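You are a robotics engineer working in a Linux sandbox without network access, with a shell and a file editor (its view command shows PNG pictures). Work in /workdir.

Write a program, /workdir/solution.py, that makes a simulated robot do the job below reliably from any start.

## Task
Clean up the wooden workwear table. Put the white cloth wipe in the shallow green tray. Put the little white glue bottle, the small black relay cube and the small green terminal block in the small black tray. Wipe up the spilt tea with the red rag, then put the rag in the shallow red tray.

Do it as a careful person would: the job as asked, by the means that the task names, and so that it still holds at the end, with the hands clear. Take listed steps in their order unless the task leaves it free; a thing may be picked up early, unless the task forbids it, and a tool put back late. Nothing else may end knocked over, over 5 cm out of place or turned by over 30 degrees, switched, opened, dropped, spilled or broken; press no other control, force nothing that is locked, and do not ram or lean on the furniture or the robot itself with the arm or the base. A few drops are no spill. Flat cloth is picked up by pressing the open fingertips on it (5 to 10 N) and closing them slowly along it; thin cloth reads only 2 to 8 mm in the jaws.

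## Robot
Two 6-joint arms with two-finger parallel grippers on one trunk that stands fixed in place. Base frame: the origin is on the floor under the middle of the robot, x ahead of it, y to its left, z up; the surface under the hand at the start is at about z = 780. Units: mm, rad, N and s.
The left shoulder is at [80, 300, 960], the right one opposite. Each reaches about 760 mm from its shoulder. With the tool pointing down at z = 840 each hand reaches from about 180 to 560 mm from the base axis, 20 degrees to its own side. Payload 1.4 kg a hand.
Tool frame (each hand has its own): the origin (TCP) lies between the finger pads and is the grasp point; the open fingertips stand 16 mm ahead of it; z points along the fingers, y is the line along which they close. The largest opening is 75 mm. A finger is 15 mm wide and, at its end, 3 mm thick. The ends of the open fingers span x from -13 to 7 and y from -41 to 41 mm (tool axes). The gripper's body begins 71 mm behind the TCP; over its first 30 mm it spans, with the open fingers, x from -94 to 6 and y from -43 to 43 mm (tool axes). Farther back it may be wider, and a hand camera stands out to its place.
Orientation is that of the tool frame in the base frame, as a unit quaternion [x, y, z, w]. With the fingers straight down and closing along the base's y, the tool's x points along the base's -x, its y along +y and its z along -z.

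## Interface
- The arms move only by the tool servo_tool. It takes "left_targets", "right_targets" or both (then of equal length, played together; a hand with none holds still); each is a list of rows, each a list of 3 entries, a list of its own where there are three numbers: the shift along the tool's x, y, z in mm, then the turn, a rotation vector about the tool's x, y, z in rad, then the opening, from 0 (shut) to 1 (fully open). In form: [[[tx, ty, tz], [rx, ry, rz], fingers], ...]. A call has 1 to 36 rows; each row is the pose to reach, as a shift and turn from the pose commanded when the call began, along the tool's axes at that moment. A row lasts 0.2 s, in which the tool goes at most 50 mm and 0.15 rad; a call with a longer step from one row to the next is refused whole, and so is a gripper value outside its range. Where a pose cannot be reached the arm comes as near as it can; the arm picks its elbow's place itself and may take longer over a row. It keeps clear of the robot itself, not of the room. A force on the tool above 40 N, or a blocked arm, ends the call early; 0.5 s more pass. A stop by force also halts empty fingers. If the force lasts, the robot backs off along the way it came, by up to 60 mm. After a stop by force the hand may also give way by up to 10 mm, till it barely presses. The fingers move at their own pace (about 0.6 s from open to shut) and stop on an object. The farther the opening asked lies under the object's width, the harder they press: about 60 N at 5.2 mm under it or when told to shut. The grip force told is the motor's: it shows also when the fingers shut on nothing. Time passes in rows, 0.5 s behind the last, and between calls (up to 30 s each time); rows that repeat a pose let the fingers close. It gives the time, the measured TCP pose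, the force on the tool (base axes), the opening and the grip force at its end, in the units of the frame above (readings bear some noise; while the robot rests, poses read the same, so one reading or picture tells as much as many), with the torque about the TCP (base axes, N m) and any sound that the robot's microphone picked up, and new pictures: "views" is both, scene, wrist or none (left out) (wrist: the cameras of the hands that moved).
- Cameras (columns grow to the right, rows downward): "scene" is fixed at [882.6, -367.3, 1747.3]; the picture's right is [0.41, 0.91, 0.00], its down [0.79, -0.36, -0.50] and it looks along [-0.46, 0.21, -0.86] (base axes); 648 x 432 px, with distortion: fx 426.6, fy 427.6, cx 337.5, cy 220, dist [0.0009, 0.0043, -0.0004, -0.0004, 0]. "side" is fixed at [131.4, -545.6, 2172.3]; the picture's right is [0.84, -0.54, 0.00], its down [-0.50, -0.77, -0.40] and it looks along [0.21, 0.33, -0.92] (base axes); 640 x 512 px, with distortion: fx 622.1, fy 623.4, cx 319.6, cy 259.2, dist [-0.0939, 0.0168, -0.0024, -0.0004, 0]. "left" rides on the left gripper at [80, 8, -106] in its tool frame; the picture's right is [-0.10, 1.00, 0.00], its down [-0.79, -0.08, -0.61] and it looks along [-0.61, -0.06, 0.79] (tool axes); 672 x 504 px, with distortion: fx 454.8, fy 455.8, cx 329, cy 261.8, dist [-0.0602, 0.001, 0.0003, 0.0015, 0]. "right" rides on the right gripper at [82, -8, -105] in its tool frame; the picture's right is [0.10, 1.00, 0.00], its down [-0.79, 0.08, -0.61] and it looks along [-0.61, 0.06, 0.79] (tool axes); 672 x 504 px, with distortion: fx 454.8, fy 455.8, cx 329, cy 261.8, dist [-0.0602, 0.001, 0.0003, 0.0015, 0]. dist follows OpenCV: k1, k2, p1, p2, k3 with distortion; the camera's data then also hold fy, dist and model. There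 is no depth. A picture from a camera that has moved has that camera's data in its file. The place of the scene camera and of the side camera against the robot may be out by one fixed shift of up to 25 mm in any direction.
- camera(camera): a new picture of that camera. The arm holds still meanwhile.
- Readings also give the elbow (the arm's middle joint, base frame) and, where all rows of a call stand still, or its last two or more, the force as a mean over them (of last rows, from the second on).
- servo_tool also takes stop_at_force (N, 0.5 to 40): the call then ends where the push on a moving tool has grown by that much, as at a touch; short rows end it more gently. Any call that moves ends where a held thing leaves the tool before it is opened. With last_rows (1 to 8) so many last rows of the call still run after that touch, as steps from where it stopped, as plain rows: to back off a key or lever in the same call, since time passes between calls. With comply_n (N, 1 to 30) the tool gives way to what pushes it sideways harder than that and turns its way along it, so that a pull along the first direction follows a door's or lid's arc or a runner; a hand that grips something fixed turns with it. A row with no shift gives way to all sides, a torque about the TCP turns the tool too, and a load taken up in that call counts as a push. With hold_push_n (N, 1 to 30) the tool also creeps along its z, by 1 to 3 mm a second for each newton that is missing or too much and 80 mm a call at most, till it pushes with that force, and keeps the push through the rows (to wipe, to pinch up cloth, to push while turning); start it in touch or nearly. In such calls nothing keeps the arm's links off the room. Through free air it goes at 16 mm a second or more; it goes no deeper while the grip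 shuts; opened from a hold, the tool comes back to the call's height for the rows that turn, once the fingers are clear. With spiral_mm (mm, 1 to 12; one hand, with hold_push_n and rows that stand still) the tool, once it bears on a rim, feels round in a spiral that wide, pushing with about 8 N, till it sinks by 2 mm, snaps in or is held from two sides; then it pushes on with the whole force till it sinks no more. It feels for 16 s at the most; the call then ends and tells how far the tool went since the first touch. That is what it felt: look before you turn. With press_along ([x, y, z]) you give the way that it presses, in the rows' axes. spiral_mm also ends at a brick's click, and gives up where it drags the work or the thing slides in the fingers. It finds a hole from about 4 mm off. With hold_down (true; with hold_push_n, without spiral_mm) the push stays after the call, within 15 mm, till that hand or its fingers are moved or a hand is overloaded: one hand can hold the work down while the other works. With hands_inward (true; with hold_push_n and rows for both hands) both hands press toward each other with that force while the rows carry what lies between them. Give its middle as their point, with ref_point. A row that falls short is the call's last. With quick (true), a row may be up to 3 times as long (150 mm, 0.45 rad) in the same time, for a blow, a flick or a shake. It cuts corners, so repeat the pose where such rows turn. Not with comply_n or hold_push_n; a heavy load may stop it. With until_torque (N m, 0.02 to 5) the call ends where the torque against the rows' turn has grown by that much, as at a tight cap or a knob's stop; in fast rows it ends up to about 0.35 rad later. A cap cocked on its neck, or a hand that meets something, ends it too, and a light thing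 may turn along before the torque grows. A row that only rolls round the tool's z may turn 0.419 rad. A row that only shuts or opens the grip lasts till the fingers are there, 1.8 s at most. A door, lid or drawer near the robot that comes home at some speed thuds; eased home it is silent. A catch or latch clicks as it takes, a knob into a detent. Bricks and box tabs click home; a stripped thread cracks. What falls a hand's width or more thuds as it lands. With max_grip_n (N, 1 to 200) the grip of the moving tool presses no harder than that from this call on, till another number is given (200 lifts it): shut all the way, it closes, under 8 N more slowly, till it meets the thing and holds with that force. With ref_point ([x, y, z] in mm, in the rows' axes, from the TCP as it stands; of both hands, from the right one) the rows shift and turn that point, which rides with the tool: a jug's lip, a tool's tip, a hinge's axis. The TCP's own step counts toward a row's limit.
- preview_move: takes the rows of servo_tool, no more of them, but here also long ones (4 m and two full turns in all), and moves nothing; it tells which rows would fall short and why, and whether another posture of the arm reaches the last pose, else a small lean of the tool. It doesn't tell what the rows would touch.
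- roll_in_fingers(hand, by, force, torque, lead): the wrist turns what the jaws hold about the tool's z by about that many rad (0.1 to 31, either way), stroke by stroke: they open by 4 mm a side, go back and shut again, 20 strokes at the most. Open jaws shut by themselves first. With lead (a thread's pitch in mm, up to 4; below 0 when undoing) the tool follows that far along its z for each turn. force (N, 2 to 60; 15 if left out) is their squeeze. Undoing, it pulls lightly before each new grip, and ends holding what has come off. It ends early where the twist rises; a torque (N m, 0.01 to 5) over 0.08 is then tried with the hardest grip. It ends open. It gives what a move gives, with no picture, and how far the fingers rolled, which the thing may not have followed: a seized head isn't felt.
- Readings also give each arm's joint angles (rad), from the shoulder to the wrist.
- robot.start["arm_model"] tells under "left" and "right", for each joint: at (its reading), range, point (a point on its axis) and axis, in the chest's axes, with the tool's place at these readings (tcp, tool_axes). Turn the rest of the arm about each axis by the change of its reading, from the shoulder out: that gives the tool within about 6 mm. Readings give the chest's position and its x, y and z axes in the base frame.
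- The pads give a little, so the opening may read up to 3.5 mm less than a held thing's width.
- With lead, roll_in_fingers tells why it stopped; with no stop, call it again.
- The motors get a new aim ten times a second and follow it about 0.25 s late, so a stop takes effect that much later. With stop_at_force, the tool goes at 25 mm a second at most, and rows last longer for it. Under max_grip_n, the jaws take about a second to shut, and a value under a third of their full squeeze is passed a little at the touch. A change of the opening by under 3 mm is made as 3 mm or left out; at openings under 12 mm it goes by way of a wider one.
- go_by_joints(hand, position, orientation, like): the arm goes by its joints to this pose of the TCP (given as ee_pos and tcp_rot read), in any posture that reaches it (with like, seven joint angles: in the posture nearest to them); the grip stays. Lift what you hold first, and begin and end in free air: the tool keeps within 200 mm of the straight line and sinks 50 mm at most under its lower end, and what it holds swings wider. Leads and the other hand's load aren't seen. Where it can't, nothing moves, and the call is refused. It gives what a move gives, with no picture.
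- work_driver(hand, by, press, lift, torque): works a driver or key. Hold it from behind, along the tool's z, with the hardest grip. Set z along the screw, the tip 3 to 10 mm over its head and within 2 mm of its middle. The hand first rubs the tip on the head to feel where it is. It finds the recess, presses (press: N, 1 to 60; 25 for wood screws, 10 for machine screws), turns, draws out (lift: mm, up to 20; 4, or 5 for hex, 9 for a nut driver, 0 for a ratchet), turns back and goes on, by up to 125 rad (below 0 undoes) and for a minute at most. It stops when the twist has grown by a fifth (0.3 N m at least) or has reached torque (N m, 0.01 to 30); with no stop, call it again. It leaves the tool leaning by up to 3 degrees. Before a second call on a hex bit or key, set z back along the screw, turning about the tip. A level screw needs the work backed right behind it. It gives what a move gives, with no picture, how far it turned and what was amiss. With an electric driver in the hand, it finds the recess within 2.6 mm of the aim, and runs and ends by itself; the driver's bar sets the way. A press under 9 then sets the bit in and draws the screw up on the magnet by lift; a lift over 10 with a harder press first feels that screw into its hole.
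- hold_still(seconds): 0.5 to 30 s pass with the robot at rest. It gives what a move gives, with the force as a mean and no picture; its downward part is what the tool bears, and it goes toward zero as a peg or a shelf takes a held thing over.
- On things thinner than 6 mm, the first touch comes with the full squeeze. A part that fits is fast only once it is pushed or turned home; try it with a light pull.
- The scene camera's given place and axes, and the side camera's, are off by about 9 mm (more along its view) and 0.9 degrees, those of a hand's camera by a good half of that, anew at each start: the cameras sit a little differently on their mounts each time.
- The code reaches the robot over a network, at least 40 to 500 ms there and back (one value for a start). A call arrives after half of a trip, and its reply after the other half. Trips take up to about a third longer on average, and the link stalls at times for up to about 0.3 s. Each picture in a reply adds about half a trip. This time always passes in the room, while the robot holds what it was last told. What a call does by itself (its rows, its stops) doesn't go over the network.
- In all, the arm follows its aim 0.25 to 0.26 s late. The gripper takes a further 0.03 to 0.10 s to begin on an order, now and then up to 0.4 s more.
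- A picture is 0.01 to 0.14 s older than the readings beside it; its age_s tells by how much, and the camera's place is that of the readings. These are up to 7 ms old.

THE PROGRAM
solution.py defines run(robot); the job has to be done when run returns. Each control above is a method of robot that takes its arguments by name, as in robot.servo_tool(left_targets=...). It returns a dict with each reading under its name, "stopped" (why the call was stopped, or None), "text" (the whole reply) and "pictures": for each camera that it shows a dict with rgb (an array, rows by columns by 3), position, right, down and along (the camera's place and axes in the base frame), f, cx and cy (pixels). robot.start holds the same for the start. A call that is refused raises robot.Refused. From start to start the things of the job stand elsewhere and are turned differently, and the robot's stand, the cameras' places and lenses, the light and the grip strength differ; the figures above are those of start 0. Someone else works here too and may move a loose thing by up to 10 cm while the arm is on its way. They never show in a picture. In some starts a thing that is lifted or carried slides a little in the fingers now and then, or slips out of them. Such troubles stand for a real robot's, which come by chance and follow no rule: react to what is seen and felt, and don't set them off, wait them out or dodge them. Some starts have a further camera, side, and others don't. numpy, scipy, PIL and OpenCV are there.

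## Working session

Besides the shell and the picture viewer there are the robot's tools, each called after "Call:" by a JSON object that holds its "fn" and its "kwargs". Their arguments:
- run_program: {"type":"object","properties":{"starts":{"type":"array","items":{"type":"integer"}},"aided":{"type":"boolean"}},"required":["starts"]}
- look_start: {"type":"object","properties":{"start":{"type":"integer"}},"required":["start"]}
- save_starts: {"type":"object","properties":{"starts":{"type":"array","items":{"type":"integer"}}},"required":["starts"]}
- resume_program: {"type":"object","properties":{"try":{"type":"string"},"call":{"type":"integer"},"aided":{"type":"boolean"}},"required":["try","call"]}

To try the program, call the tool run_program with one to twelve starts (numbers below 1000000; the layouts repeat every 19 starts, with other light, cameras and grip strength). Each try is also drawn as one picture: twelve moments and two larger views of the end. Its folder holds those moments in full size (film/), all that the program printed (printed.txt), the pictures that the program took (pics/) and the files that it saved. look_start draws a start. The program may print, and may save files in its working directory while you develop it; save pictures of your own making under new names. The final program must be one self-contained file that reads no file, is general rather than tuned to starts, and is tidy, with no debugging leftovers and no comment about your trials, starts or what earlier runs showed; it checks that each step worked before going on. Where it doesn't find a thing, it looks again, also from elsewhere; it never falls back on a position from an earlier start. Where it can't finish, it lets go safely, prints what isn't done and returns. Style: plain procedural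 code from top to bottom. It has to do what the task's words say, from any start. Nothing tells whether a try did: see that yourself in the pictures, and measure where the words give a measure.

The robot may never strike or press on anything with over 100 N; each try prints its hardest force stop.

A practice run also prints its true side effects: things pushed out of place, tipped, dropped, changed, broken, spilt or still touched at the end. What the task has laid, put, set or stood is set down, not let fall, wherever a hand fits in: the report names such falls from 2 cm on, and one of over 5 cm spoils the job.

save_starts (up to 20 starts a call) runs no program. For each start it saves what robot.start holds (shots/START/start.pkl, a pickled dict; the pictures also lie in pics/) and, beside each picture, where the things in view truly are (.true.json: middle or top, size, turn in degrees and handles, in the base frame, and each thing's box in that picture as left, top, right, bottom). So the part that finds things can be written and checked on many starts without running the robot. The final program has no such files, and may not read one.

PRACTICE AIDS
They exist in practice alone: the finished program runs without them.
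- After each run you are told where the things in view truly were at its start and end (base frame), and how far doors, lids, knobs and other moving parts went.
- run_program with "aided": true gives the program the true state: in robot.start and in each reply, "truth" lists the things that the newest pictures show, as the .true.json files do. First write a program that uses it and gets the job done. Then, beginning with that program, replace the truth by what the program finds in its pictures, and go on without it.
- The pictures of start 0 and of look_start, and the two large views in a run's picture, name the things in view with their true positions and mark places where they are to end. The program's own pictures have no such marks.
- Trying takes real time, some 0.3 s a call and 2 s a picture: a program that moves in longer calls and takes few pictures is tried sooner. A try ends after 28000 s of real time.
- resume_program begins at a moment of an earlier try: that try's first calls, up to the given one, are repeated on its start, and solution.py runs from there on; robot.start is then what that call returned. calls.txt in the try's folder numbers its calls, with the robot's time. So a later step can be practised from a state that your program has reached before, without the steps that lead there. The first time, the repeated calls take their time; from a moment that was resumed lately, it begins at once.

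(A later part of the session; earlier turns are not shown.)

```bash
cd /workdir/dev; cat src/a_head.py; cat src/d_job.py | sed -n 1,270p
```

```text
"""Clean up the workwear table.

The right hand lays the wipe in the green tray and sets the glue bottle, the relay and the terminal block in the
black tray. The left hand mops up the tea with the rag and lays the rag in the red tray.

Lengths are in mm, angles in degrees, and all is in the base frame unless said otherwise. What the program knows
at any moment is kept in one record, w, which is handed to the functions.
"""
import itertools
from types import SimpleNamespace

import cv2
import numpy as np
from scipy.optimize import least_squares
from scipy.spatial.transform import Rotation

# ---------------------------------------------------------------- the robot and the things

TABLE = 780.0
UP = np.array([0.0, 0.0, 1.0])
FULL_GAP = 75.0
ARM_AXIS = {"left": np.array([60.0, 300.0, 960.0]), "right": np.array([60.0, -300.0, 960.0])}
SHOULDER, UPPER_ARM, FOREARM, WRIST_LINK = 20.0, 264.0, 252.3, 73.8
HAND_CAMERA = np.array([80.0, 0.0, -105.0])  # tool frame
WRIST = np.array([-43.0, 0.0, -167.0])  # where the last two axes cross, tool frame
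# A finger's cross-sections from its tip to its root: tool z, least tool x, thickness.
FINGER = np.array([[15, -8, 3], [6, -11, 4], [-5, -20, 8], [-17, -28, 12], [-30, -37, 16], [-43, -47, 20],
                   [-55, -58, 24]], float)

TRAYS = ("black tray", "green tray", "red tray")
PARTS = ("glue bottle", "relay", "terminal block")
HOME = {"wipe": "green tray", "rag": "red tray"}
COLOUR = {"black tray": "black", "green tray": "tray green", "red tray": "tray red", "glue bottle": "white",
          "relay": "glossy black", "terminal block": "green", "wipe": "white", "rag": "red", "tea": "brown"}
# What has to be found first, for it or its shadow has much the same colour.
RIVALS = {"glue bottle": ("green tray", "wipe"), "relay": TRAYS + ("wipe", "glue bottle"),
          "terminal block": ("green tray",), "rag": ("red tray",), "tea": TRAYS}
WOOD = np.array([140.0, 110.0, 83.0])  # pictures are balanced so that the table has this colour
TRAY_FLOOR, TRAY_WALL = 4.0, 4.0
GRIP = {"glue bottle": 20, "relay": 30, "terminal block": 30}  # N
PINCH_GAP = 60.0
LET_GO = 10.0  # how far the fingers open to release a part
TRIES = 8
TROUBLES = (RuntimeError, ValueError, LookupError, cv2.error)  # a failed check, or a fit with too little to go on
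HANGING = TABLE + 225  # with the hand at this height a cloth hangs clear of the trays
CELL = 2.0
MAP = np.dstack(np.meshgrid(np.arange(180, 900, CELL), np.arange(-760, 760, CELL), indexing="ij"))


def ring(length, width, corner, z, x=0.0):
    """Points round a level rectangle with rounded corners."""
    a = np.radians(np.add.outer([0, 90, 180, 270], [1, 23, 45, 67, 89])).ravel()
    return np.c_[x + np.sign(np.cos(a)) * (length / 2 - corner) + corner * np.cos(a),
                 np.sign(np.sin(a)) * (width / 2 - corner) + corner * np.sin(a), np.full(a.size, z)]


def slab(length, width, corner, bottom, top, x=0.0):
    return np.vstack([ring(length, width, corner, z, x) for z in (bottom, top)])


def turned(*profile):
    """A convex body of revolution, given as (diameter, height) pairs."""
    return np.vstack([ring(d, d, d / 2, z) for d, z in profile])


# Each rigid thing is a list of convex pieces, the main body first, with the middle of its foot at the origin.
# The lowest 2 mm of each are rounded off and never show.
SHAPE = {
    "black tray": [slab(139.5, 99.5, 9, 0, 40)],
    "green tray": [slab(188.5, 128.5, 9, 0, 22)],
    "red tray": [slab(188.5, 128.5, 9, 0, 22)],
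    "glue bottle": [turned((28, 0), (28, 57), (14, 66)), turned((14, 66), (14, 75)), turned((7, 75), (3, 95))],
    "relay": [slab(28, 22, 1.5, 0, 26)],
    "terminal block": [slab(48, 22, 1.5, 0, 12.5), slab(45, 9, 4.5, 12.5, 18)],
}
# The ways in which a part can lie, as turns about x and y from the way it normally stands.
RESTS = {"glue bottle": [(0, 0), (0, 90)], "relay": [(0, 0), (90, 0), (0, 90)],
         "terminal block": [(0, 0), (90, 0), (0, 90)]}


# ---------------------------------------------------------------- geometry

def unit(v):
    return v / np.linalg.norm(v, axis=-1, keepdims=True)


def wrap(angle, period=360.0):
    return (angle + period / 2) % period - period / 2


def spin(yaw):
    c, s = np.cos(np.radians(yaw)), np.sin(np.radians(yaw))
    return np.array([[c, -s, 0.0], [s, c, 0.0], [0.0, 0.0, 1.0]])


def rotation(vector):
    return Rotation.from_rotvec(vector, degrees=True).as_matrix()


def altered(record, **changes):
    return SimpleNamespace(**{**vars(record), **changes})


def on_table(w, points):
    cells = ((points[..., :2] - MAP[0, 0]) / CELL).round()
    within = cells.clip(0, np.array(w.table.shape) - 1).astype(int)
    return (cells == within).all(axis=-1) & w.table[within[..., 0], within[..., 1]]


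def azimuth(hand, point):
    offset = np.asarray(point)[..., :2] - ARM_AXIS[hand][:2]
    return np.degrees(np.arctan2(offset[..., 1], offset[..., 0]))


def make_thing(name, place, yaw=0.0, rest=(0, 0)):
    """A rigid thing whose main body stands with the middle of its foot at place."""
    lying = Rotation.from_euler("xy", rest, degrees=True).as_matrix()
    pieces = [piece @ lying.T for piece in SHAPE[name]]
    low, high = pieces[0].min(axis=0), pieces[0].max(axis=0)
    foot = np.r_[(low[:2] + high[:2]) / 2, low[2]]
    return SimpleNamespace(name=name, place=np.array(place, float), yaw=yaw, rest=rest, size=high - low,
                           pieces=[np.maximum(piece - foot, (-np.inf, -np.inf, 2.0)) for piece in pieces])


def heap_in(tray, name):
    """The room that a cloth takes up in a tray."""
    return altered(tray, name=name, pieces=[slab(*tray.size[:2] - 20, 9, 0, 45)])


def pieces_of(thing):
    return [piece @ spin(thing.yaw).T + thing.place for piece in thing.pieces]


def overhang(tray, points):
    """How far points lie outside a tray's outline, seen from above; negative inside."""
    local = (np.asarray(points) - tray.place) @ spin(tray.yaw)
    return (abs(local[..., :2]) - tray.size[:2] / 2).max(axis=-1)


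def box_points(xs, ys, zs):
    return np.array(list(itertools.product(xs, ys, zs)), float)


def hand_pieces(hand, gap):
    """The hand as convex pieces in the tool frame: two fingers, body, camera and wrist."""
    fingers = [np.vstack([box_points((7, (7 + x) / 2, x), (s * gap / 2, s * (gap / 2 + thick)), (z,))
                          for z, x, thick in FINGER]) for s in (-1, 1)]
    rack = gap / 2 + 48
    body = np.vstack([box_points(np.linspace(-94, 7, 7), np.linspace(-rack, rack, 9), (-63,)),
                      box_points(np.linspace(-85, -20, 4), (-gap / 2 - 24, -gap / 2, gap / 2, gap / 2 + 24), (-55,)),
                      box_points(np.linspace(-94, 7, 4), (-43, 0, 43), (-101,))])
    side = 8 if hand == "left" else -8
    camera = np.vstack([box_points((68, 84, 100), side + np.array([-16, 0, 16]), (-96, -126)),
                        box_points((20, 35, 50), (-8, 8), (-122,))])
    wrist = box_points((-88, -43, 2), (-45, 0, 45), (-110, -170, -225, -280))
    return fingers + [body, camera, wrist]


def reading(w, hand):
    return np.array(w.reply[hand + "_ee_pos"], float), Rotation.from_quat(w.reply[hand + "_tcp_rot"]).as_matrix()


def gap_of(w, hand):
    return w.reply[hand + "_finger_gap"]


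def droop(w, hand, point):
    """The turn by which the true hand differs from its reading; it swings round with the arm."""
    return rotation(spin(azimuth(hand, point)) @ w.droop[hand])


def hand_pose(w, hand):
    point, axes = reading(w, hand)
    return point - w.sag[hand] * UP, droop(w, hand, point) @ axes


def tcp(w, hand):
    return hand_pose(w, hand)[0]


# ---------------------------------------------------------------- the small parts

def upright_bottle(thing):
    return thing.name == "glue bottle" and not any(thing.rest)


def hold_of(thing, point, heading, pitch):
    """How a part sits in the tool frame once the pads have shut on it and squared it up; its shell has a margin."""
    quarter = 90 * round((thing.yaw - heading) / 90)
    ahead = (thing.place - point) @ spin(heading)[:, 0]
    body = make_thing(thing.name, (ahead, 0, thing.place[2] - point[2]), quarter, thing.rest)
    axes, corners = attitude(0, pitch), np.vstack(pieces_of(body))
    width = np.ptp(corners[:, 1])
    if upright_bottle(thing):
        shell = corners[::3] + 4 * unit((corners[::3] - body.place) * (1, 1, 0))
    else:
        low, high = corners.min(axis=0) - (3, 3, 0), corners.max(axis=0) + (3, 3, 0)
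        shell = box_points(*map(np.linspace, low, high, (7, 3, 2)))
    return SimpleNamespace(name=thing.name, rest=thing.rest, quarter=quarter, width=width, least_gap=width / 3,
                           points=shell @ axes, foot=body.place @ axes, up=UP @ axes,
                           taken_at=(point, attitude(heading, pitch)))


def slots_of(tray):
    """The spots on a tray's floor at which a part may be set."""
    grid = box_points(np.linspace(-44, 44, 17), np.linspace(-24, 24, 9), (TRAY_FLOOR,))
    return tray.place + grid @ spin(tray.yaw).T


def ways_to_set(w, load, enough):
    """For each slot of the black tray and each roll of the hand, the best pose for setting a held part down."""
    tray = w.things["black tray"]
    upright, slots, rolls = upright_bottle(load), slots_of(tray), range(-75, 76, 15)
    roll, pitch, side = combinations(rolls, range(0, 56, 5), (0,) if upright else (-15, 0, 15))
    axes = attitude(azimuth("right", tray.place) + roll, pitch, side)
    tilt = np.degrees(np.arccos(np.clip((axes @ load.up)[:, 2], -1, 1)))
    axes, tilt, pitch = (a[tilt < (3 if upright else 19)] for a in (axes, tilt, pitch))
    shell = np.vstack(hand_pieces("right", load.width)[:2] + [load.points])
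    offsets = np.c_[-(axes @ load.foot)[:, :2], -(axes[:, 2] @ shell.T).min(axis=1)]
    points, axes = (slots[:, None] + offsets).reshape(-1, 3), np.tile(axes, (len(slots), 1, 1))
    score = merit(w, "right", points, axes, load.width + LET_GO, enough, [load.name], load)
    score += np.minimum(spare_reach(w, "right", points + 55 * UP, axes) + 12, 0)
    score -= 2 * np.maximum(overhang(tray, points[:, None] + load.points @ axes.swapaxes(1, 2)).max(axis=1) + 2, 0)
    score -= np.resize(0.12 * tilt + 0.04 * pitch, len(score))
    leans = len(offsets) // len(rolls)
    best = score.reshape(-1, leans).argmax(axis=1) + np.arange(0, len(score), leans)
    return points[best], axes[best], score[best]


def rate_slots(w, name):
    """For each slot that a part may take, how much room that leaves for the terminal block, which comes last."""
    tray = w.things["black tray"]
    slots = slots_of(tray)
    if name == "terminal block":
        return np.zeros(len(slots))
    block = hold_of(make_thing("terminal block", (3, 0, -18)), np.zeros(3), 0, 30)
    ways = ways_to_set(w, block, 10)
    points, axes, score = (a[np.argsort(-ways[2])[:400]] for a in ways)
    gap = block.width + LET_GO
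    before = worth(clearance(w, "right", points, axes, gap, [name, block.name], block), 10)
    rates = 0.05 * np.linalg.norm((slots - points[0] - axes[0] @ block.foot)[:, :2], axis=1)
    for k, slot in enumerate(slots):
        taken = altered(w, things={name: make_thing(name, slot, tray.yaw)})
        after = worth(clearance(taken, "right", points, axes, gap, (), block), 10)
        rates[k] += 0.7 * (score + np.minimum(after - before, 0)).max()
    if name == "glue bottle":  # it stands in the way of the hand, so it goes to the far side
        rates += 0.15 * (slots - tray.place) @ spin(azimuth("right", tray.place))[:, 0]
    return rates


def plan_setting(w, load, rates):
    """The best way to set a held part down in the black tray, given how its slots are rated."""
    points, axes, score = ways_to_set(w, load, 14 if load.name == "terminal block" else 7)
    score += np.repeat(rates, len(score) // len(rates))
    best = score.argmax()
    return SimpleNamespace(point=points[best], axes=axes[best], score=score[best])


def plan_grasp(w, thing):
    """The pose for taking a part that serves best both here and at the tray."""
    upright = upright_bottle(thing)
    if upright:
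        heading, pitch, side = combinations(azimuth("right", thing.place) + np.arange(-105, 106, 15),
                                            range(0, 56, 5), (0,))
        cost, sides = 0.03 * abs(heading - azimuth("right", thing.place)), np.zeros(len(heading))
    else:
        quarter, skew, pitch, side = combinations(range(4), (-12, 0, 12), range(0, 41, 10), (-14, -7, 0, 7, 14))
        heading, sides = thing.yaw + 90 * quarter + skew, quarter % 2
        width = np.where(sides, *thing.size[:2])
        cost = 0.25 * abs(skew) + 0.35 * abs(side) + np.where(width > 52, 500, 0.3 * (width - width.min()))
        cost += 10 * sides * (thing.name == "relay")  # its blades stand out of one end
    axes = attitude(heading, pitch, side)
    if upright:
        points = thing.place + 48 * UP - axes @ (-5, 0, 0)
    else:
        points = thing.place - axes @ (-2, 0, 7)
        lowest = (axes[:, 2] @ np.vstack(hand_pieces("right", 60)[:2]).T).min(axis=1)
        points[:, 2] = thing.place[2] + (2 if thing.name == "terminal block" else 7) - lowest
    score = np.minimum(*[merit(w, "right", points - back * axes[..., 2], axes, FULL_GAP, 18, [thing.name])
                         for back in (0, 45)]) - cost
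    options, rates = [], rate_slots(w, thing.name)
    for kind in set(zip(pitch, sides)):
        best = np.argmax(np.where((pitch == kind[0]) & (sides == kind[1]), score, -np.inf))
        if score[best] > score.max() - 20:
            load = hold_of(thing, points[best], heading[best], pitch[best])
            options.append((0.7 * score[best] + plan_setting(w, load, rates).score, best, load.width))
    _, best, width = max(options)
    if spare_reach(w, "right", points[best], axes[best]) < -8:
        raise RuntimeError("it lies out of reach")
    return SimpleNamespace(point=points[best], axes=axes[best], heading=heading[best], pitch=pitch[best], width=width)


def check_place(w, thing, goal):
    """Look at a thing from the hand again and shift the hand's goal with it; raises if it is no longer there."""
    found, share = sight_again(w, look(w, "right"), thing)
    if not found and share > (0.55 if thing.name in PARTS else 0.75):
        return thing
    limit = 35 if found and found.score > 0.6 and thing.name in TRAYS else 22
    if (not found or np.linalg.norm(found.thing.place - thing.place) > limit
            or (not upright_bottle(thing) and abs(found.thing.yaw - thing.yaw) > 15)):
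        raise RuntimeError(f"the {thing.name} is not where it was seen")
    note(w, found.thing)
    w.sag["right"] = np.clip(w.sag["right"] - found.nudge[2], -8, 12)
    turn = spin(found.thing.yaw - thing.yaw) if thing.name in TRAYS else np.eye(3)
    goal.point = found.thing.place + turn @ (goal.point - thing.place)
    return found.thing


def reach_round(w, grasp):
    """Bring the open fingers round a part. If their tips bear on the table, the hand hangs lower than was thought."""
    for _ in range(4):
        go(w, "right", grasp.point, grasp.axes, step=6)
        miss = tcp(w, "right") - grasp.point
        bears = w.reply["right_ft_force"][2] > 6
        if (miss[2] > 10) if bears else (np.linalg.norm(miss * (1, 1, 0.5)) < 3):
            break
        if bears:
            w.sag["right"] += max(miss[2], 0) + 1.5
    if miss[2] > 10 or np.linalg.norm(miss[:2]) > 7:
        raise RuntimeError("the fingers don't get down to it")


def take_part(w, thing):
    """Pick up a part with the right hand, looking again on the way down."""
    grasp = plan_grasp(w, thing)
    back = -grasp.axes[:, 2]
    w.opening["right"] = 1.0
    travel(w, "right", grasp.point + 60 * back, grasp.axes)
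    settle(w, "right", grasp.point + 60 * back, grasp.axes, 8)
    thing = check_place(w, thing, grasp)
    settle(w, "right", grasp.point + 22 * back, grasp.axes, 5, step=10)
    if thing.name != "glue bottle" or upright_bottle(thing):  # a lying bottle shows only its end from here
        thing = check_place(w, thing, grasp)
    reach_round(w, grasp)
    set_fingers(w, "right", grasp.width + 6, rows=4)
    load = hold_of(thing, tcp(w, "right"), grasp.heading, grasp.pitch)
    set_fingers(w, "right", 0, max_grip_n=GRIP[thing.name])
    if abs(gap_of(w, "right") - load.width) > 7:
        set_fingers(w, "right", FULL_GAP, rows=3)
        raise RuntimeError("the fingers didn't shut on it as they should")
    w.load["right"] = load
    rise(w, "right", grasp.point[2] + 45, step=12)
    if has_slid(w, "right"):
        raise RuntimeError("it has slid in the fingers")


def has_slid(w, hand):
    """Tell whether a part has slid down so far that the fingers hold it by another place."""
    load = w.load[hand]
    return bool(load) and load.name in PARTS and abs(gap_of(w, hand) - load.width) > 7


def let_go(w, hand, beyond):
    """Ease the push on what has been set down, open the fingers a little and draw them up; gives where they let go."""
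    here, axes = hand_pose(w, hand)
    go(w, hand, here + 0.65 * beyond * UP, axes)
    here, axes = hand_pose(w, hand)
    set_fingers(w, hand, gap_of(w, hand) + LET_GO, rows=4)
    rise(w, hand, here[2] + 75, step=10)
    return here, axes


def set_part(w):
    """Carry the held part to the black tray and set it down inside."""
    load = w.load["right"]
    survey(w, ["black tray"])
    tray = w.things["black tray"]
    goal = plan_setting(w, load, rate_slots(w, load.name))
    travel(w, "right", goal.point + 66 * UP, goal.axes)
    if has_slid(w, "right"):
        raise RuntimeError("it has slid in the fingers")
    settle(w, "right", goal.point + 56 * UP, goal.axes, 4)
    survey(w, ["black tray"], doubt=30)  # the black hand over it blurs its outline
    if w.things["black tray"] is not tray:
        raise RuntimeError("the black tray has moved")
    check_place(w, tray, goal)
    settle(w, "right", goal.point + 47 * UP, goal.axes, 2.5, step=8)
    above, beyond = touch_down(w, "right", goal.point, goal.axes)
    room = clearance(w, "right", goal.point[None], goal.axes[None], load.width, [load.name], load)[0]
    crowded = room < -4 or len(w.bumps) >= 3  # then it may rest on another part
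    if above > (38 if crowded else 25 if upright_bottle(load) else 16):
        here, axes = hand_pose(w, "right")
        w.bumps.append(((here + axes @ load.foot)[:2], 0.0, np.array([6.0, 6.0]), TABLE + TRAY_FLOOR + above))
        raise RuntimeError("it meets something above the tray's floor")
    here, axes = let_go(w, "right", beyond)
    foot, heading = (here + axes @ load.foot)[:2], np.degrees(np.arctan2(-axes[0, 1], axes[1, 1]))
    note(w, make_thing(load.name, np.r_[foot, TABLE + TRAY_FLOOR], heading + load.quarter, load.rest))


def shows_in_tray(w, view, name):
    """Tell whether a picture shows a part in the black tray, and enter how it lies there."""
    found = sight(w, view, "black tray")
    if found:
        view = nudged(view, found.nudge)
        if view.camera in ARM_AXIS:
            note(w, found.thing)
    tray = found.thing if found else w.things["black tray"]
    colour, least = {"glue bottle": ("white", 300), "relay": ("print or brass", 15),
                     "terminal block": ("green", 60)}[name]
    pixel = np.linalg.norm(tray.place - view.place) / view.lens[0, 0]
    others = [piece for other in PARTS if other in w.done for piece in pieces_of(w.things[other])]
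    blind = view.hidden | ~mouth_of(view, tray, 5)
    if name == "relay":
        blind |= grow(silhouette(view, others), 5 / pixel)
    mask = view.masks[colour] & ~blind
    if mask.sum() * pixel ** 2 < least:
        return False
    thing = w.things.get(name)
    expected = grow(silhouette(view, pieces_of(thing) if thing and thing.place[2] > TABLE else []), 8 / pixel)
    middle = np.r_[to_level(view, [np.median(pixels_of(mask), axis=0)], TABLE + 25)[0, :2], TABLE + TRAY_FLOOR]
    if (mask & expected).sum() < 0.6 * mask.sum():
        found = name != "relay" and match_region(view, name, mask, blind, middle, None)
        if found or not expected.any():
            note(w, found.thing if found else make_thing(name, middle, tray.yaw))
    elif name != "relay" and view.camera in ARM_AXIS:
        found, _ = sight_again(w, view, thing)
        if found:
            note(w, found.thing)
    return True


def in_black_tray(w, name):
    """Look into the black tray with the hand's camera and, if need be, with the fixed ones."""
    if shows_in_tray(w, look_at(w, "right", w.things["black tray"].place + 15 * UP, 300), name):
        return True
    park(w, "right")
    return any(shows_in_tray(w, look(w, camera), name) for camera in w.correction)


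def put_part(w, name, tried):
    """One try at bringing a part into the black tray; tells whether it is seen to lie there."""
    if not tried:
        w.bumps = []
    if has_slid(w, "right"):
        put_back(w, "right")
    if ("black tray" not in w.things or w.load["right"]) and not find(w, "right", "black tray"):
        return False
    if not w.load["right"]:
        seen = survey(w, [n for n in TRAYS + PARTS if n not in w.done])
        if tried and name not in seen and in_black_tray(w, name):
            return True
        thing = locate(w, "right", name)
        if not thing:
            return in_black_tray(w, name)
        take_part(w, thing)
    set_part(w)
    if not in_black_tray(w, name):
        raise RuntimeError("it doesn't show in the black tray")
    return True
```

```bash
cd /workdir/dev; cat src/d_job.py | sed -n 320,540p; cat src/c_move.py
```

```text
def lay_cloth(w, hand, offset):
    """Lower the hanging cloth into its tray, this far from the middle and with its ridge along it, and let go."""
    name = w.load[hand].name
    survey(w, [HOME[name]])
    tray = w.things[HOME[name]]
    axes = attitude(azimuth(hand, tray.place) + wrap(tray.yaw - azimuth(hand, tray.place), 180))
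    point = tray.place + offset
    travel(w, hand, (*point[:2], HANGING), axes)
    survey(w, [tray.name])
    if w.things[tray.name] is not tray:
        raise RuntimeError(f"the {tray.name} has moved")
    go(w, hand, point + 90 * UP, axes, step=14)
    settle(w, hand, point + 40 * UP, axes, 6, step=10)
    set_fingers(w, hand, 32, rows=3)
    rise(w, hand, TABLE + 150, step=15)
    w.things[name] = heap_in(tray, name)


def cloth_at_tray(w, hand, name):
    """Tell from the fixed cameras whether a cloth lies in its tray, and give the places where it sticks out."""
    park(w, hand)
    inside, outside = False, np.zeros(w.table.shape, bool)
    for camera in w.correction:
        view = look(w, camera)
        found = sight(w, view, HOME[name])
        view, tray = (nudged(view, found.nudge), found.thing) if found else (view, w.things[HOME[name]])
        cloth = view.masks[COLOUR[name]] & ~view.hidden
        room = grow(silhouette(view, pieces_of(tray) + pieces_of(heap_in(tray, name))), 3)
        joined = [region for region in blobs(cleaned(cloth), 50) if (region & room).any()]
        cloth &= ~view.masks["tray red"]
        if joined:
            outside |= from_above(view, np.any(joined, axis=0) & cloth & ~room, TABLE + 5)
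        if name == "rag":  # a sheen on the red tray has the rag's colour, but no folds
            cloth &= view.masks["folds"]
        inside |= map_area(from_above(view, cloth & mouth_of(view, tray, 22), TABLE + 20)) > 500
    outside = morph(outside & w.table, cv2.MORPH_OPEN, 2)
    return inside, MAP[outside] if map_area(outside) > 400 else MAP[:0, 0]


def put_cloth(w, hand, name, tried):
    """One try at bringing a cloth into its tray; tells whether it is seen to lie there."""
    if HOME[name] not in w.things and not find(w, hand, HOME[name]):
        return False
    offset = np.zeros(3)
    if not w.load[hand]:
        inside, outside = cloth_at_tray(w, hand, name) if tried else (False, ())
        tray = w.things[HOME[name]]
        if inside and len(outside) == 0:
            w.things[name] = heap_in(tray, name)
            return True
        if inside and len(outside) * CELL ** 2 < 8000:
            outward = unit(np.r_[outside.mean(axis=0), TABLE] - tray.place)
            cloth = altered(tray, name=name, place=tray.place + 20 * outward + 8 * UP, size=np.array([2, 1, 1]),
                            yaw=np.degrees(np.arctan2(outward[1], outward[0])))
            offset = -10 * outward
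        else:
            cloth = find(w, hand, name)
        if not cloth:
            return False
        take_cloth(w, hand, cloth)
    lay_cloth(w, hand, offset)
    inside, outside = cloth_at_tray(w, hand, name)
    if not inside or len(outside):
        raise RuntimeError(f"it doesn't lie wholly in the {HOME[name]}")
    return True


def plan_mopping(w, wet):
    """A path to and fro over the wet points, in lanes that run round the left arm's axis, and the hand's attitude."""
    middle = np.r_[wet.mean(axis=0), TABLE]
    frame = spin(azimuth("left", middle))
    local = (wet - middle[:2]) @ frame[:2, :2]
    low, high = local.min(axis=0) - (10, 40), local.max(axis=0) + (10, 45)
    lanes, stroke = np.linspace(low[0], high[0], 2 * int((high[0] - low[0]) / 36) + 2), np.linspace(high[1], low[1], 30)
    track = middle + np.vstack([box_points((x,), stroke[::(-1) ** k], (4,)) for k, x in enumerate(lanes)]) @ frame.T
    open_table = np.all([overhang(w.things[tray], track) > 25 for tray in TRAYS if tray in w.things], axis=0)
    farthest = middle + frame @ (high[0] + 5, 0, 17)
    options = []
    for roll in range(-90, 91, 15):
        axes = lean_to_reach(w, "left", farthest[None], attitude([azimuth("left", middle) + roll]))[0]
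        path = track - axes @ (0, 0, 15)
        free = open_table & (clearance(w, "left", path, np.tile(axes, (len(path), 1, 1)), 5) > 12)
        lean = np.degrees(np.arccos(min(-axes[2, 2], 1)))
        options.append((200 * free.mean() - 3 * max(lean - 30, 0) - 0.3 * abs(roll), path[free], axes))
    return max(options, key=lambda option: option[0])[1:]


def mop(w, wet):
    """Draw the rag over the wet points, pressing it lightly on the table."""
    path, axes = plan_mopping(w, wet)
    if len(path) < 2:
        raise RuntimeError("there is no room to mop")
    travel(w, "left", (*path[0, :2], HANGING - 25), axes)
    go(w, "left", path[0] + 40 * UP, axes, step=16)
    touch_down(w, "left", path[0], axes)
    steps = [np.linspace(a, b, int(np.linalg.norm(b - a) / 4) + 1, endpoint=False) for a, b in zip(path, path[1:])]
    for part in np.array_split(np.vstack(steps), 3):
        part[:, 2] = tcp(w, "left")[2]
        follow(w, "left", part, np.tile(axes, (len(part), 1, 1)), step=16, **press(w, "left", 3))
    rise(w, "left", TABLE + 70, step=15)
    rise(w, "left", HANGING - 25, step=20)


def tea_left(w):
    """Take the rag aside and look for what is left of the tea; gives the wet points."""
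    tea = w.things["tea"]
    travel(w, "left", (*(tea.place + (-120, 230, 0))[:2], HANGING), attitude(0))
    views = [look(w, "scene"), look_at(w, "right", tea.place, 330)]
    park(w, "right")
    wet = np.any([stains(w, view) for view in views], axis=0) & grow(tea.patch, 50 / CELL)
    return MAP[wet] if map_area(wet) > 20 else MAP[:0, 0]


def wipe_up_tea(w):
    """One try at mopping up the tea with the rag; tells whether the table is seen to be dry."""
    if not w.load["left"]:
        if "tea" not in w.things and not find(w, "left", "tea"):
            return False
        survey(w, TRAYS)
        rag = find(w, "left", "rag")
        if not rag:
            return False
        take_cloth(w, "left", rag)
    wet = MAP[w.things["tea"].patch]
    for _ in range(4):
        mop(w, wet)
        wet = tea_left(w)
        if len(wet) == 0:
            return True
    return False


# ---------------------------------------------------------------- the job

def recover(w, hand):
    """After a trouble, take the hand up clear of things; fingers that hold nothing open a little first."""
    if not w.load[hand] and gap_of(w, hand) < 35:
        set_fingers(w, hand, gap_of(w, hand) + LET_GO)
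    rise(w, hand, min(tcp(w, hand)[2] + 75, 920), step=15)


def put_back(w, hand):
    """Set down what a hand still holds where it was taken from."""
    point, axes = w.load[hand].taken_at
    if has_slid(w, hand):
        point = point + (35 if upright_bottle(w.load[hand]) else 8) * UP
    travel(w, hand, point + 60 * UP, axes)
    let_go(w, hand, touch_down(w, hand, point, axes)[1])


def carry_out(w, hand, name):
    """Do one step of the job, trying again after each trouble; tells whether it is done."""
    for tried in range(TRIES):
        try:
            if tried:
                recover(w, hand)
            if name == "tea":
                return wipe_up_tea(w)
            return put_part(w, name, tried) if name in PARTS else put_cloth(w, hand, name, tried)
        except TROUBLES as trouble:
            print(f"{name}: {trouble}")
    return False


def clear_hand(w, hand, go_home):
    """Leave a hand empty and clear of things."""
    for _ in range(3):
        try:
            recover(w, hand)
            if w.load[hand]:
                put_back(w, hand)
            if go_home:
                park(w, hand)
            return
        except TROUBLES as trouble:
            print(f"{hand} hand: {trouble}")


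def new_world(robot):
    start = robot.start
    return SimpleNamespace(
        robot=robot, reply=start, things={}, bumps=[], done=[], cast={},
        table=np.ones(MAP.shape[:2], bool), droop={hand: np.zeros(3) for hand in ARM_AXIS},
        sag={hand: 2.0 for hand in ARM_AXIS}, mount={hand: [] for hand in ARM_AXIS},
        load={hand: None for hand in ARM_AXIS}, opening={hand: 1.0 for hand in ARM_AXIS},
        correction={camera: (np.zeros(3), np.eye(3)) for camera in ("scene", "side") if camera in start["pictures"]})


def get_ready(w):
    """Calibrate the cameras and find what is on the table; the bottle and the black tray are measured closely."""
    pictures = w.robot.start["pictures"]
    calibrated = calibrate(w, pictures)
    outline_table(w, make_view(w, "scene", pictures["scene"]))
    survey(w, list(COLOUR), pictures)
    for hand, tray in (("right", "green tray"), ("left", "red tray")):
        if hand not in calibrated and locate(w, hand, tray):
            calibrate(w, {camera: picture_of(w, camera) for camera in (*w.correction, hand)})
        park(w, hand)
    survey(w, list(COLOUR))
    locate(w, "right", "glue bottle")
    locate(w, "right", "black tray")


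def run(robot):
    w = new_world(robot)
    try:
        get_ready(w)
    except TROUBLES as trouble:
        print(f"first look: {trouble}")
    for hand, names in (("right", ("wipe",) + PARTS), ("left", ("tea", "rag"))):
        for name in names:
            if carry_out(w, hand, name):
                w.done.append(name)
            elif name != "tea":
                clear_hand(w, hand, go_home=False)
        clear_hand(w, hand, go_home=True)
    undone = [name for name in ("wipe", *PARTS, "tea", "rag") if name not in w.done]
    print("Not done: " + ", ".join(undone) if undone else "All done.")
# ---------------------------------------------------------------- reach and clearance

def attitude(heading, pitch=0.0, side=0.0):
    """Tool axes with the fingers down and the camera behind; pitch swings the fingertips toward the heading."""
    angles = np.stack(np.broadcast_arrays(heading, -np.asarray(pitch), side), axis=-1)
    return Rotation.from_euler("ZYX", angles, degrees=True).as_matrix() * (-1, 1, -1)


def combinations(*values):
    return np.array(list(itertools.product(*values)), float).T


def spare_reach(w, hand, points, axes):
    """By how much poses stay within the arm's limits: mm of stretch or degrees of a joint, whichever is least."""
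    axes = droop(w, hand, points.reshape(-1, 3).mean(axis=0)).T @ axes
    wrist = points + axes @ WRIST - ARM_AXIS[hand]
    outward = unit(wrist * (1, 1, 0))
    lean = np.arctan2((axes[..., 2] * outward).sum(axis=-1), -axes[..., 2, 2])
    ahead = np.linalg.norm(wrist[..., :2], axis=-1) - SHOULDER - WRIST_LINK * np.sin(lean)
    above = wrist[..., 2] + WRIST_LINK * np.cos(lean)
    stretch = np.hypot(ahead, above)
    forearm = np.arctan2(above, ahead) - np.arccos(
        np.clip((stretch ** 2 + FOREARM ** 2 - UPPER_ARM ** 2) / (2 * stretch * FOREARM), -1, 1))
    across = outward * np.cos(lean)[..., None] + UP * np.sin(lean)[..., None]
    roll = np.arccos(np.clip(-(axes[..., 0] * across).sum(axis=-1), -1, 1))
    return np.min([502 - stretch, stretch - 125, 8 - np.degrees(forearm - lean), 113 - np.degrees(roll)], axis=0)


def lean_to_reach(w, hand, points, axes):
    """The same poses, each leaned outward by as little as brings it within reach."""
    leans = np.arange(0.0, 50.0)
    hinges = np.cross(unit((points - ARM_AXIS[hand]) * (1, 1, 0)), UP)
    turns = rotation((hinges[:, None] * leans[:, None]).reshape(-1, 3)).reshape(len(points), -1, 3, 3)
    leaned = turns @ axes[:, None]
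    spare = spare_reach(w, hand, points[:, None], leaned)
    return leaned[np.arange(len(points)), (np.minimum(spare, 0) - 0.1 * leans).argmax(axis=1)]


def obstacles(w, skip=()):
    """What a hand must keep clear of, as upright boxes: (middle, yaw, half sizes, top)."""
    boxes = [(np.array([60.0, 0.0]), 0.0, np.array([120.0, 450.0]), 878.0)]  # the shelf that bears the arms
    boxes += [(axis[:2], 0.0, np.array([55.0, 55.0]), 1050.0) for axis in ARM_AXIS.values()]
    boxes += w.bumps
    for name, thing in w.things.items():
        if name in skip or "pieces" not in vars(thing):
            continue
        spans = [(piece.min(axis=0), piece.max(axis=0)) for piece in thing.pieces]
        if name in TRAYS:
            low, high = spans[0]
            wall = TRAY_WALL * np.eye(3)
            spans = [(low, np.where(wall[k], low + wall[k], high)) for k in (0, 1)]
            spans += [(np.where(wall[k], high - wall[k], low), high) for k in (0, 1)]
        for low, high in spans:
            middle = thing.place + spin(thing.yaw) @ (low + high) / 2
            boxes.append((middle[:2], thing.yaw, (high - low)[:2] / 2, thing.place[2] + high[2]))
    return boxes


def clearance(w, hand, points, axes, gap, skip=(), load=None):
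    """For each pose, the least distance of the hand and its load from obstacles, and of its body from the table."""
    pieces = hand_pieces(hand, gap)
    shell = np.vstack(pieces[2:] + pieces[:2] + ([load.points] if load else []))
    x, y, z = np.einsum("nij,kj->ink", axes, shell).astype(np.float32) + points.T[..., None].astype(np.float32)
    least = z[:, :sum(map(len, pieces[2:]))].min(axis=1) - TABLE
    for middle, yaw, half, top in obstacles(w, skip):
        c, s = map(float, spin(yaw)[:2, 0])
        dx, dy = x - float(middle[0]), y - float(middle[1])
        out = np.array([abs(c * dx + s * dy) - float(half[0]), abs(c * dy - s * dx) - float(half[1]), z - float(top)])
        distance = np.sqrt((np.maximum(out, 0) ** 2).sum(axis=0)) + np.minimum(out.max(axis=0), 0)
        least = np.minimum(least, distance.min(axis=1))
    return least


def worth(room, enough):
    """What a clearance is worth: its first millimetres count double, and those beyond enough not at all."""
    return np.minimum(room, enough) + np.minimum(room - 4, 0)


def merit(w, hand, points, axes, gap, enough, skip=(), load=None):
    """How good poses are: the worth of their clearance, less a charge for being near or past the limits of reach."""
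    spare = spare_reach(w, hand, points, axes)
    score = np.where(spare < 0, 3 * spare - 30, 0.25 * np.minimum(spare, 12) - 3)
    near = spare > min(0, spare.max() - 5)
    score[~near] -= 100
    for part in np.array_split(np.flatnonzero(near), near.sum() // 500 + 1):
        score[part] += worth(clearance(w, hand, points[part], axes[part], gap, skip, load), enough)
    return score


# ---------------------------------------------------------------- moving

def leg(w, hand, start, goal):
    """Closely spaced poses within reach from one pose to another, swinging round the arm's axis."""
    ends = []
    for point, axes in (start, goal):
        heading = azimuth(hand, point)
        angles = Rotation.from_matrix(spin(-heading) @ axes * (-1, 1, -1)).as_euler("ZYX", degrees=True)
        ends.append(np.r_[heading, np.linalg.norm((point - ARM_AXIS[hand])[:2]), point[2], angles])
    count = 2 + int(max(np.linalg.norm(goal[0] - start[0]) / 4, abs(ends[1] - ends[0])[[0, 3, 4, 5]].sum() / 1.5))
    heading, radius, z, roll, pitch, side = np.linspace(*ends, count).T
    points = np.c_[ARM_AXIS[hand][:2] + radius[:, None] * np.c_[np.cos(np.radians(heading)),
                                                                np.sin(np.radians(heading))], z]
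    return points, lean_to_reach(w, hand, points, attitude(heading + roll, -pitch, side))


def send(w, hand, rows, **options):
    """One call of the servo. Raises RuntimeError if it is refused or stopped, or if the load is lost."""
    try:
        w.reply = w.robot.servo_tool(**{hand + "_targets": rows}, **options)
    except w.robot.Refused as refusal:
        raise RuntimeError(f"a move was refused ({refusal})")
    load = w.load[hand]
    if load and gap_of(w, hand) < load.least_gap:
        w.load[hand] = None
        raise RuntimeError("it slipped out of the fingers")
    if w.reply["stopped"] and (load or "left the tool" not in w.reply["stopped"]):
        raise RuntimeError(f"the hand was stopped ({w.reply['stopped']})")


def follow(w, hand, points, axes, step=30.0, **options):
    """Take the hand through closely spaced poses. Rows count from where it is, which takes up the joints' give."""
    picks = [0]
    for k in range(1, len(points) - 1):
        turn = Rotation.from_matrix(axes[picks[-1]].T @ axes[k + 1]).magnitude()
        if turn > 0.1 or np.linalg.norm(points[k + 1] - points[picks[-1]]) > step:
            picks.append(k)
    picks = picks[1:] + [len(points) - 1]
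    for chunk in np.array_split(picks, len(picks) // 28 + 1):
        here, read = tcp(w, hand), reading(w, hand)[1]
        rows = [np.r_[(points[k] - here) @ read,
                      Rotation.from_matrix(read.T @ droop(w, hand, points[k]).T @ axes[k]).as_rotvec()]
                for k in chunk]
        first = int(max(np.linalg.norm(rows[0][:3]) / 45, np.linalg.norm(rows[0][3:]) / 0.14)) + 1
        rows = [rows[0] * k / first for k in range(1, first)] + rows
        send(w, hand, [[row[:3].tolist(), row[3:].tolist(), w.opening[hand]] for row in rows], **options)


def go(w, hand, point, axes, step=30.0):
    """Go directly to a pose nearby."""
    follow(w, hand, *leg(w, hand, hand_pose(w, hand), (np.array(point, float), axes)), step)


def settle(w, hand, point, axes, within, step=30.0):
    """Go to a pose and make up for what the joints' friction leaves, till the miss is within a bound."""
    for _ in range(4):
        if np.linalg.norm((tcp(w, hand) - point) * (1, 1, 0.5)) > within:
            go(w, hand, point, axes, step)


def rise(w, hand, z, step):
    point, axes = hand_pose(w, hand)
    for _ in range(3):
        if tcp(w, hand)[2] < z - 15:
            go(w, hand, (*point[:2], z), axes, step)


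def travel(w, hand, point, axes):
    """Go to a pose anywhere: up as far as is needed to pass over everything, across, and down."""
    start, goal = hand_pose(w, hand), (np.array(point, float), axes)
    load, routes = w.load[hand], []
    for z in np.arange(min(start[0][2], goal[0][2]), 1041.0, 15.0).tolist() or [1040.0]:
        over = [(np.r_[p[:2], max(p[2], z)], a) for p, a in (start, goal)]
        points, turns = leg(w, hand, *over)
        room = clearance(w, hand, points, turns, max(gap_of(w, hand), FULL_GAP * w.opening[hand]),
                         [load.name] if load else [], load).min()
        routes.append((min(room, 28) - 0.02 * z, over))
        if room > 28:
            break
    corners = [start, *max(routes, key=lambda route: route[0])[1], goal]
    legs = [leg(w, hand, a, b) for a, b in zip(corners, corners[1:])]
    follow(w, hand, *(np.concatenate(part) for part in zip(*legs)))


def set_fingers(w, hand, gap, rows=1, **options):
    """Open or shut the fingers where the hand stands, evenly over so many rows."""
    openings = np.linspace(gap_of(w, hand), gap, rows + 1)[1:].clip(0, FULL_GAP) / FULL_GAP
    w.opening[hand] = float(openings[-1])
    if gap > 0:
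        w.load[hand] = None
    send(w, hand, [[[0, 0, 0], [0, 0, 0], float(o)] for o in (*openings, openings[-1])], **options)


def touch_down(w, hand, point, axes):
    """Lower the hand till it no longer follows, about at point.

    Gives how far above point it came to rest, and how far the command has gone beyond that. The joints are so soft
    that a step against something firm adds only a few newtons.
    """
    go(w, hand, point + 10 * UP, axes, step=8)
    stalls = 0
    for steps in range(1, 13):
        before, axes = hand_pose(w, hand)
        go(w, hand, before - 7 * UP, axes, step=4)
        above = tcp(w, hand)[2] - point[2]
        stalls = stalls + 1 if before[2] - tcp(w, hand)[2] < 2.5 else 0
        if stalls >= (1 if above < 2 else 2 if above < 8 else 3) or above < -10:
            break
    return above, above - 10 + 7 * steps


def park(w, hand):
    """Bring an empty hand up and to its own side, where it hides nothing."""
    heading = 35.0 * np.sign(ARM_AXIS[hand][1])
    point = ARM_AXIS[hand] + spin(heading) @ (240.0, 0.0, 45.0)
    if np.linalg.norm(tcp(w, hand) - point) > 30:
        travel(w, hand, point, attitude(heading))


# ---------------------------------------------------------------- looking for things

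def note(w, thing):
    """Enter a thing's pose; what lies in the black tray goes where the tray goes."""
    old = w.things.get(thing.name)
    if old and thing.name == "black tray":
        turn = wrap(thing.yaw - old.yaw, 180)
        for part in [w.things[name] for name in PARTS if name in w.things and w.things[name].place[2] > TABLE]:
            part.place, part.yaw = thing.place + spin(turn) @ (part.place - old.place), part.yaw + turn
    w.things[thing.name] = thing


def survey(w, names, pictures=None, doubt=15.0):
    """Look with the fixed cameras and give the names seen.

    A rigid thing's entry changes only if it shows farther from it than doubt, or more still where it shows poorly.
    """
    seen = set()
    for camera in w.correction:
        if seen >= set(names):
            break
        view = make_view(w, camera, pictures[camera]) if pictures else look(w, camera)
        for name in [n for n in names if n not in seen]:
            found, entry = sight(w, view, name), w.things.get(name)
            if not found or found.score < (0.33 if name in SHAPE else 0.6):
                continue
            seen.add(name)
            if not entry or name not in SHAPE or np.linalg.norm(found.thing.place - entry.place) > doubt / found.score:
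                note(w, found.thing)
    return seen


def look_at(w, hand, spot, distance):
    """Take a picture with a hand's camera that shows a spot from this far, and beside the load if there is one."""
    load = w.load[hand]
    roll, pitch = combinations(range(-90, 91, 15), range(0, 50, 5))
    axes = attitude(azimuth(hand, spot) + roll, pitch)
    points = spot - axes @ (HAND_CAMERA + distance * unit(np.array([-0.49, 0.45 if load else 0.0, 1.0])))
    score = merit(w, hand, points, axes, FULL_GAP, 35, [load.name] if load else [], load)
    best = np.argmax(score - 0.05 * abs(roll) - 0.1 * pitch)
    if not load:
        w.opening[hand] = 1.0
    travel(w, hand, points[best], axes[best])
    return look(w, hand)


def places_to_look(w, hand, name):
    """Where a thing was last seen; then where each fixed camera sees it, with the hand away; then the whole table."""
    if name in w.things:
        yield w.things[name].place
    park(w, hand)
    for camera in w.correction:
        found = sight(w, look(w, camera), name)
        if found:
            yield found.thing.place
    side = np.sign(ARM_AXIS[hand][1])
    for x, y in ((340, 480), (500, 480), (660, 450), (660, 200), (500, 200), (340, 200), (420, -30), (600, -30)):
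        yield np.array([x, side * y, TABLE])


def locate(w, hand, name):
    """Find a thing and measure it with a hand's camera; None if it is nowhere to be seen."""
    distance = {"rag": 400, "wipe": 350, "glue bottle": 330}.get(name, 340 if name in TRAYS else 290)
    for spot in places_to_look(w, hand, name):
        for _ in range(3):
            found = sight(w, look_at(w, hand, spot, distance), name)
            if not found:
                break
            if np.linalg.norm(found.thing.place - spot) < 45 and found.score > (0.3 if name in TRAYS else 0.5):
                note(w, found.thing)
                return found.thing
            spot = found.thing.place
    return None


def find(w, hand, name):
    """Find a thing with the fixed cameras, the hand being out of their way, or else with the hand's camera."""
    park(w, hand)
    return w.things[name] if survey(w, [name], doubt=0) else locate(w, hand, name)
```

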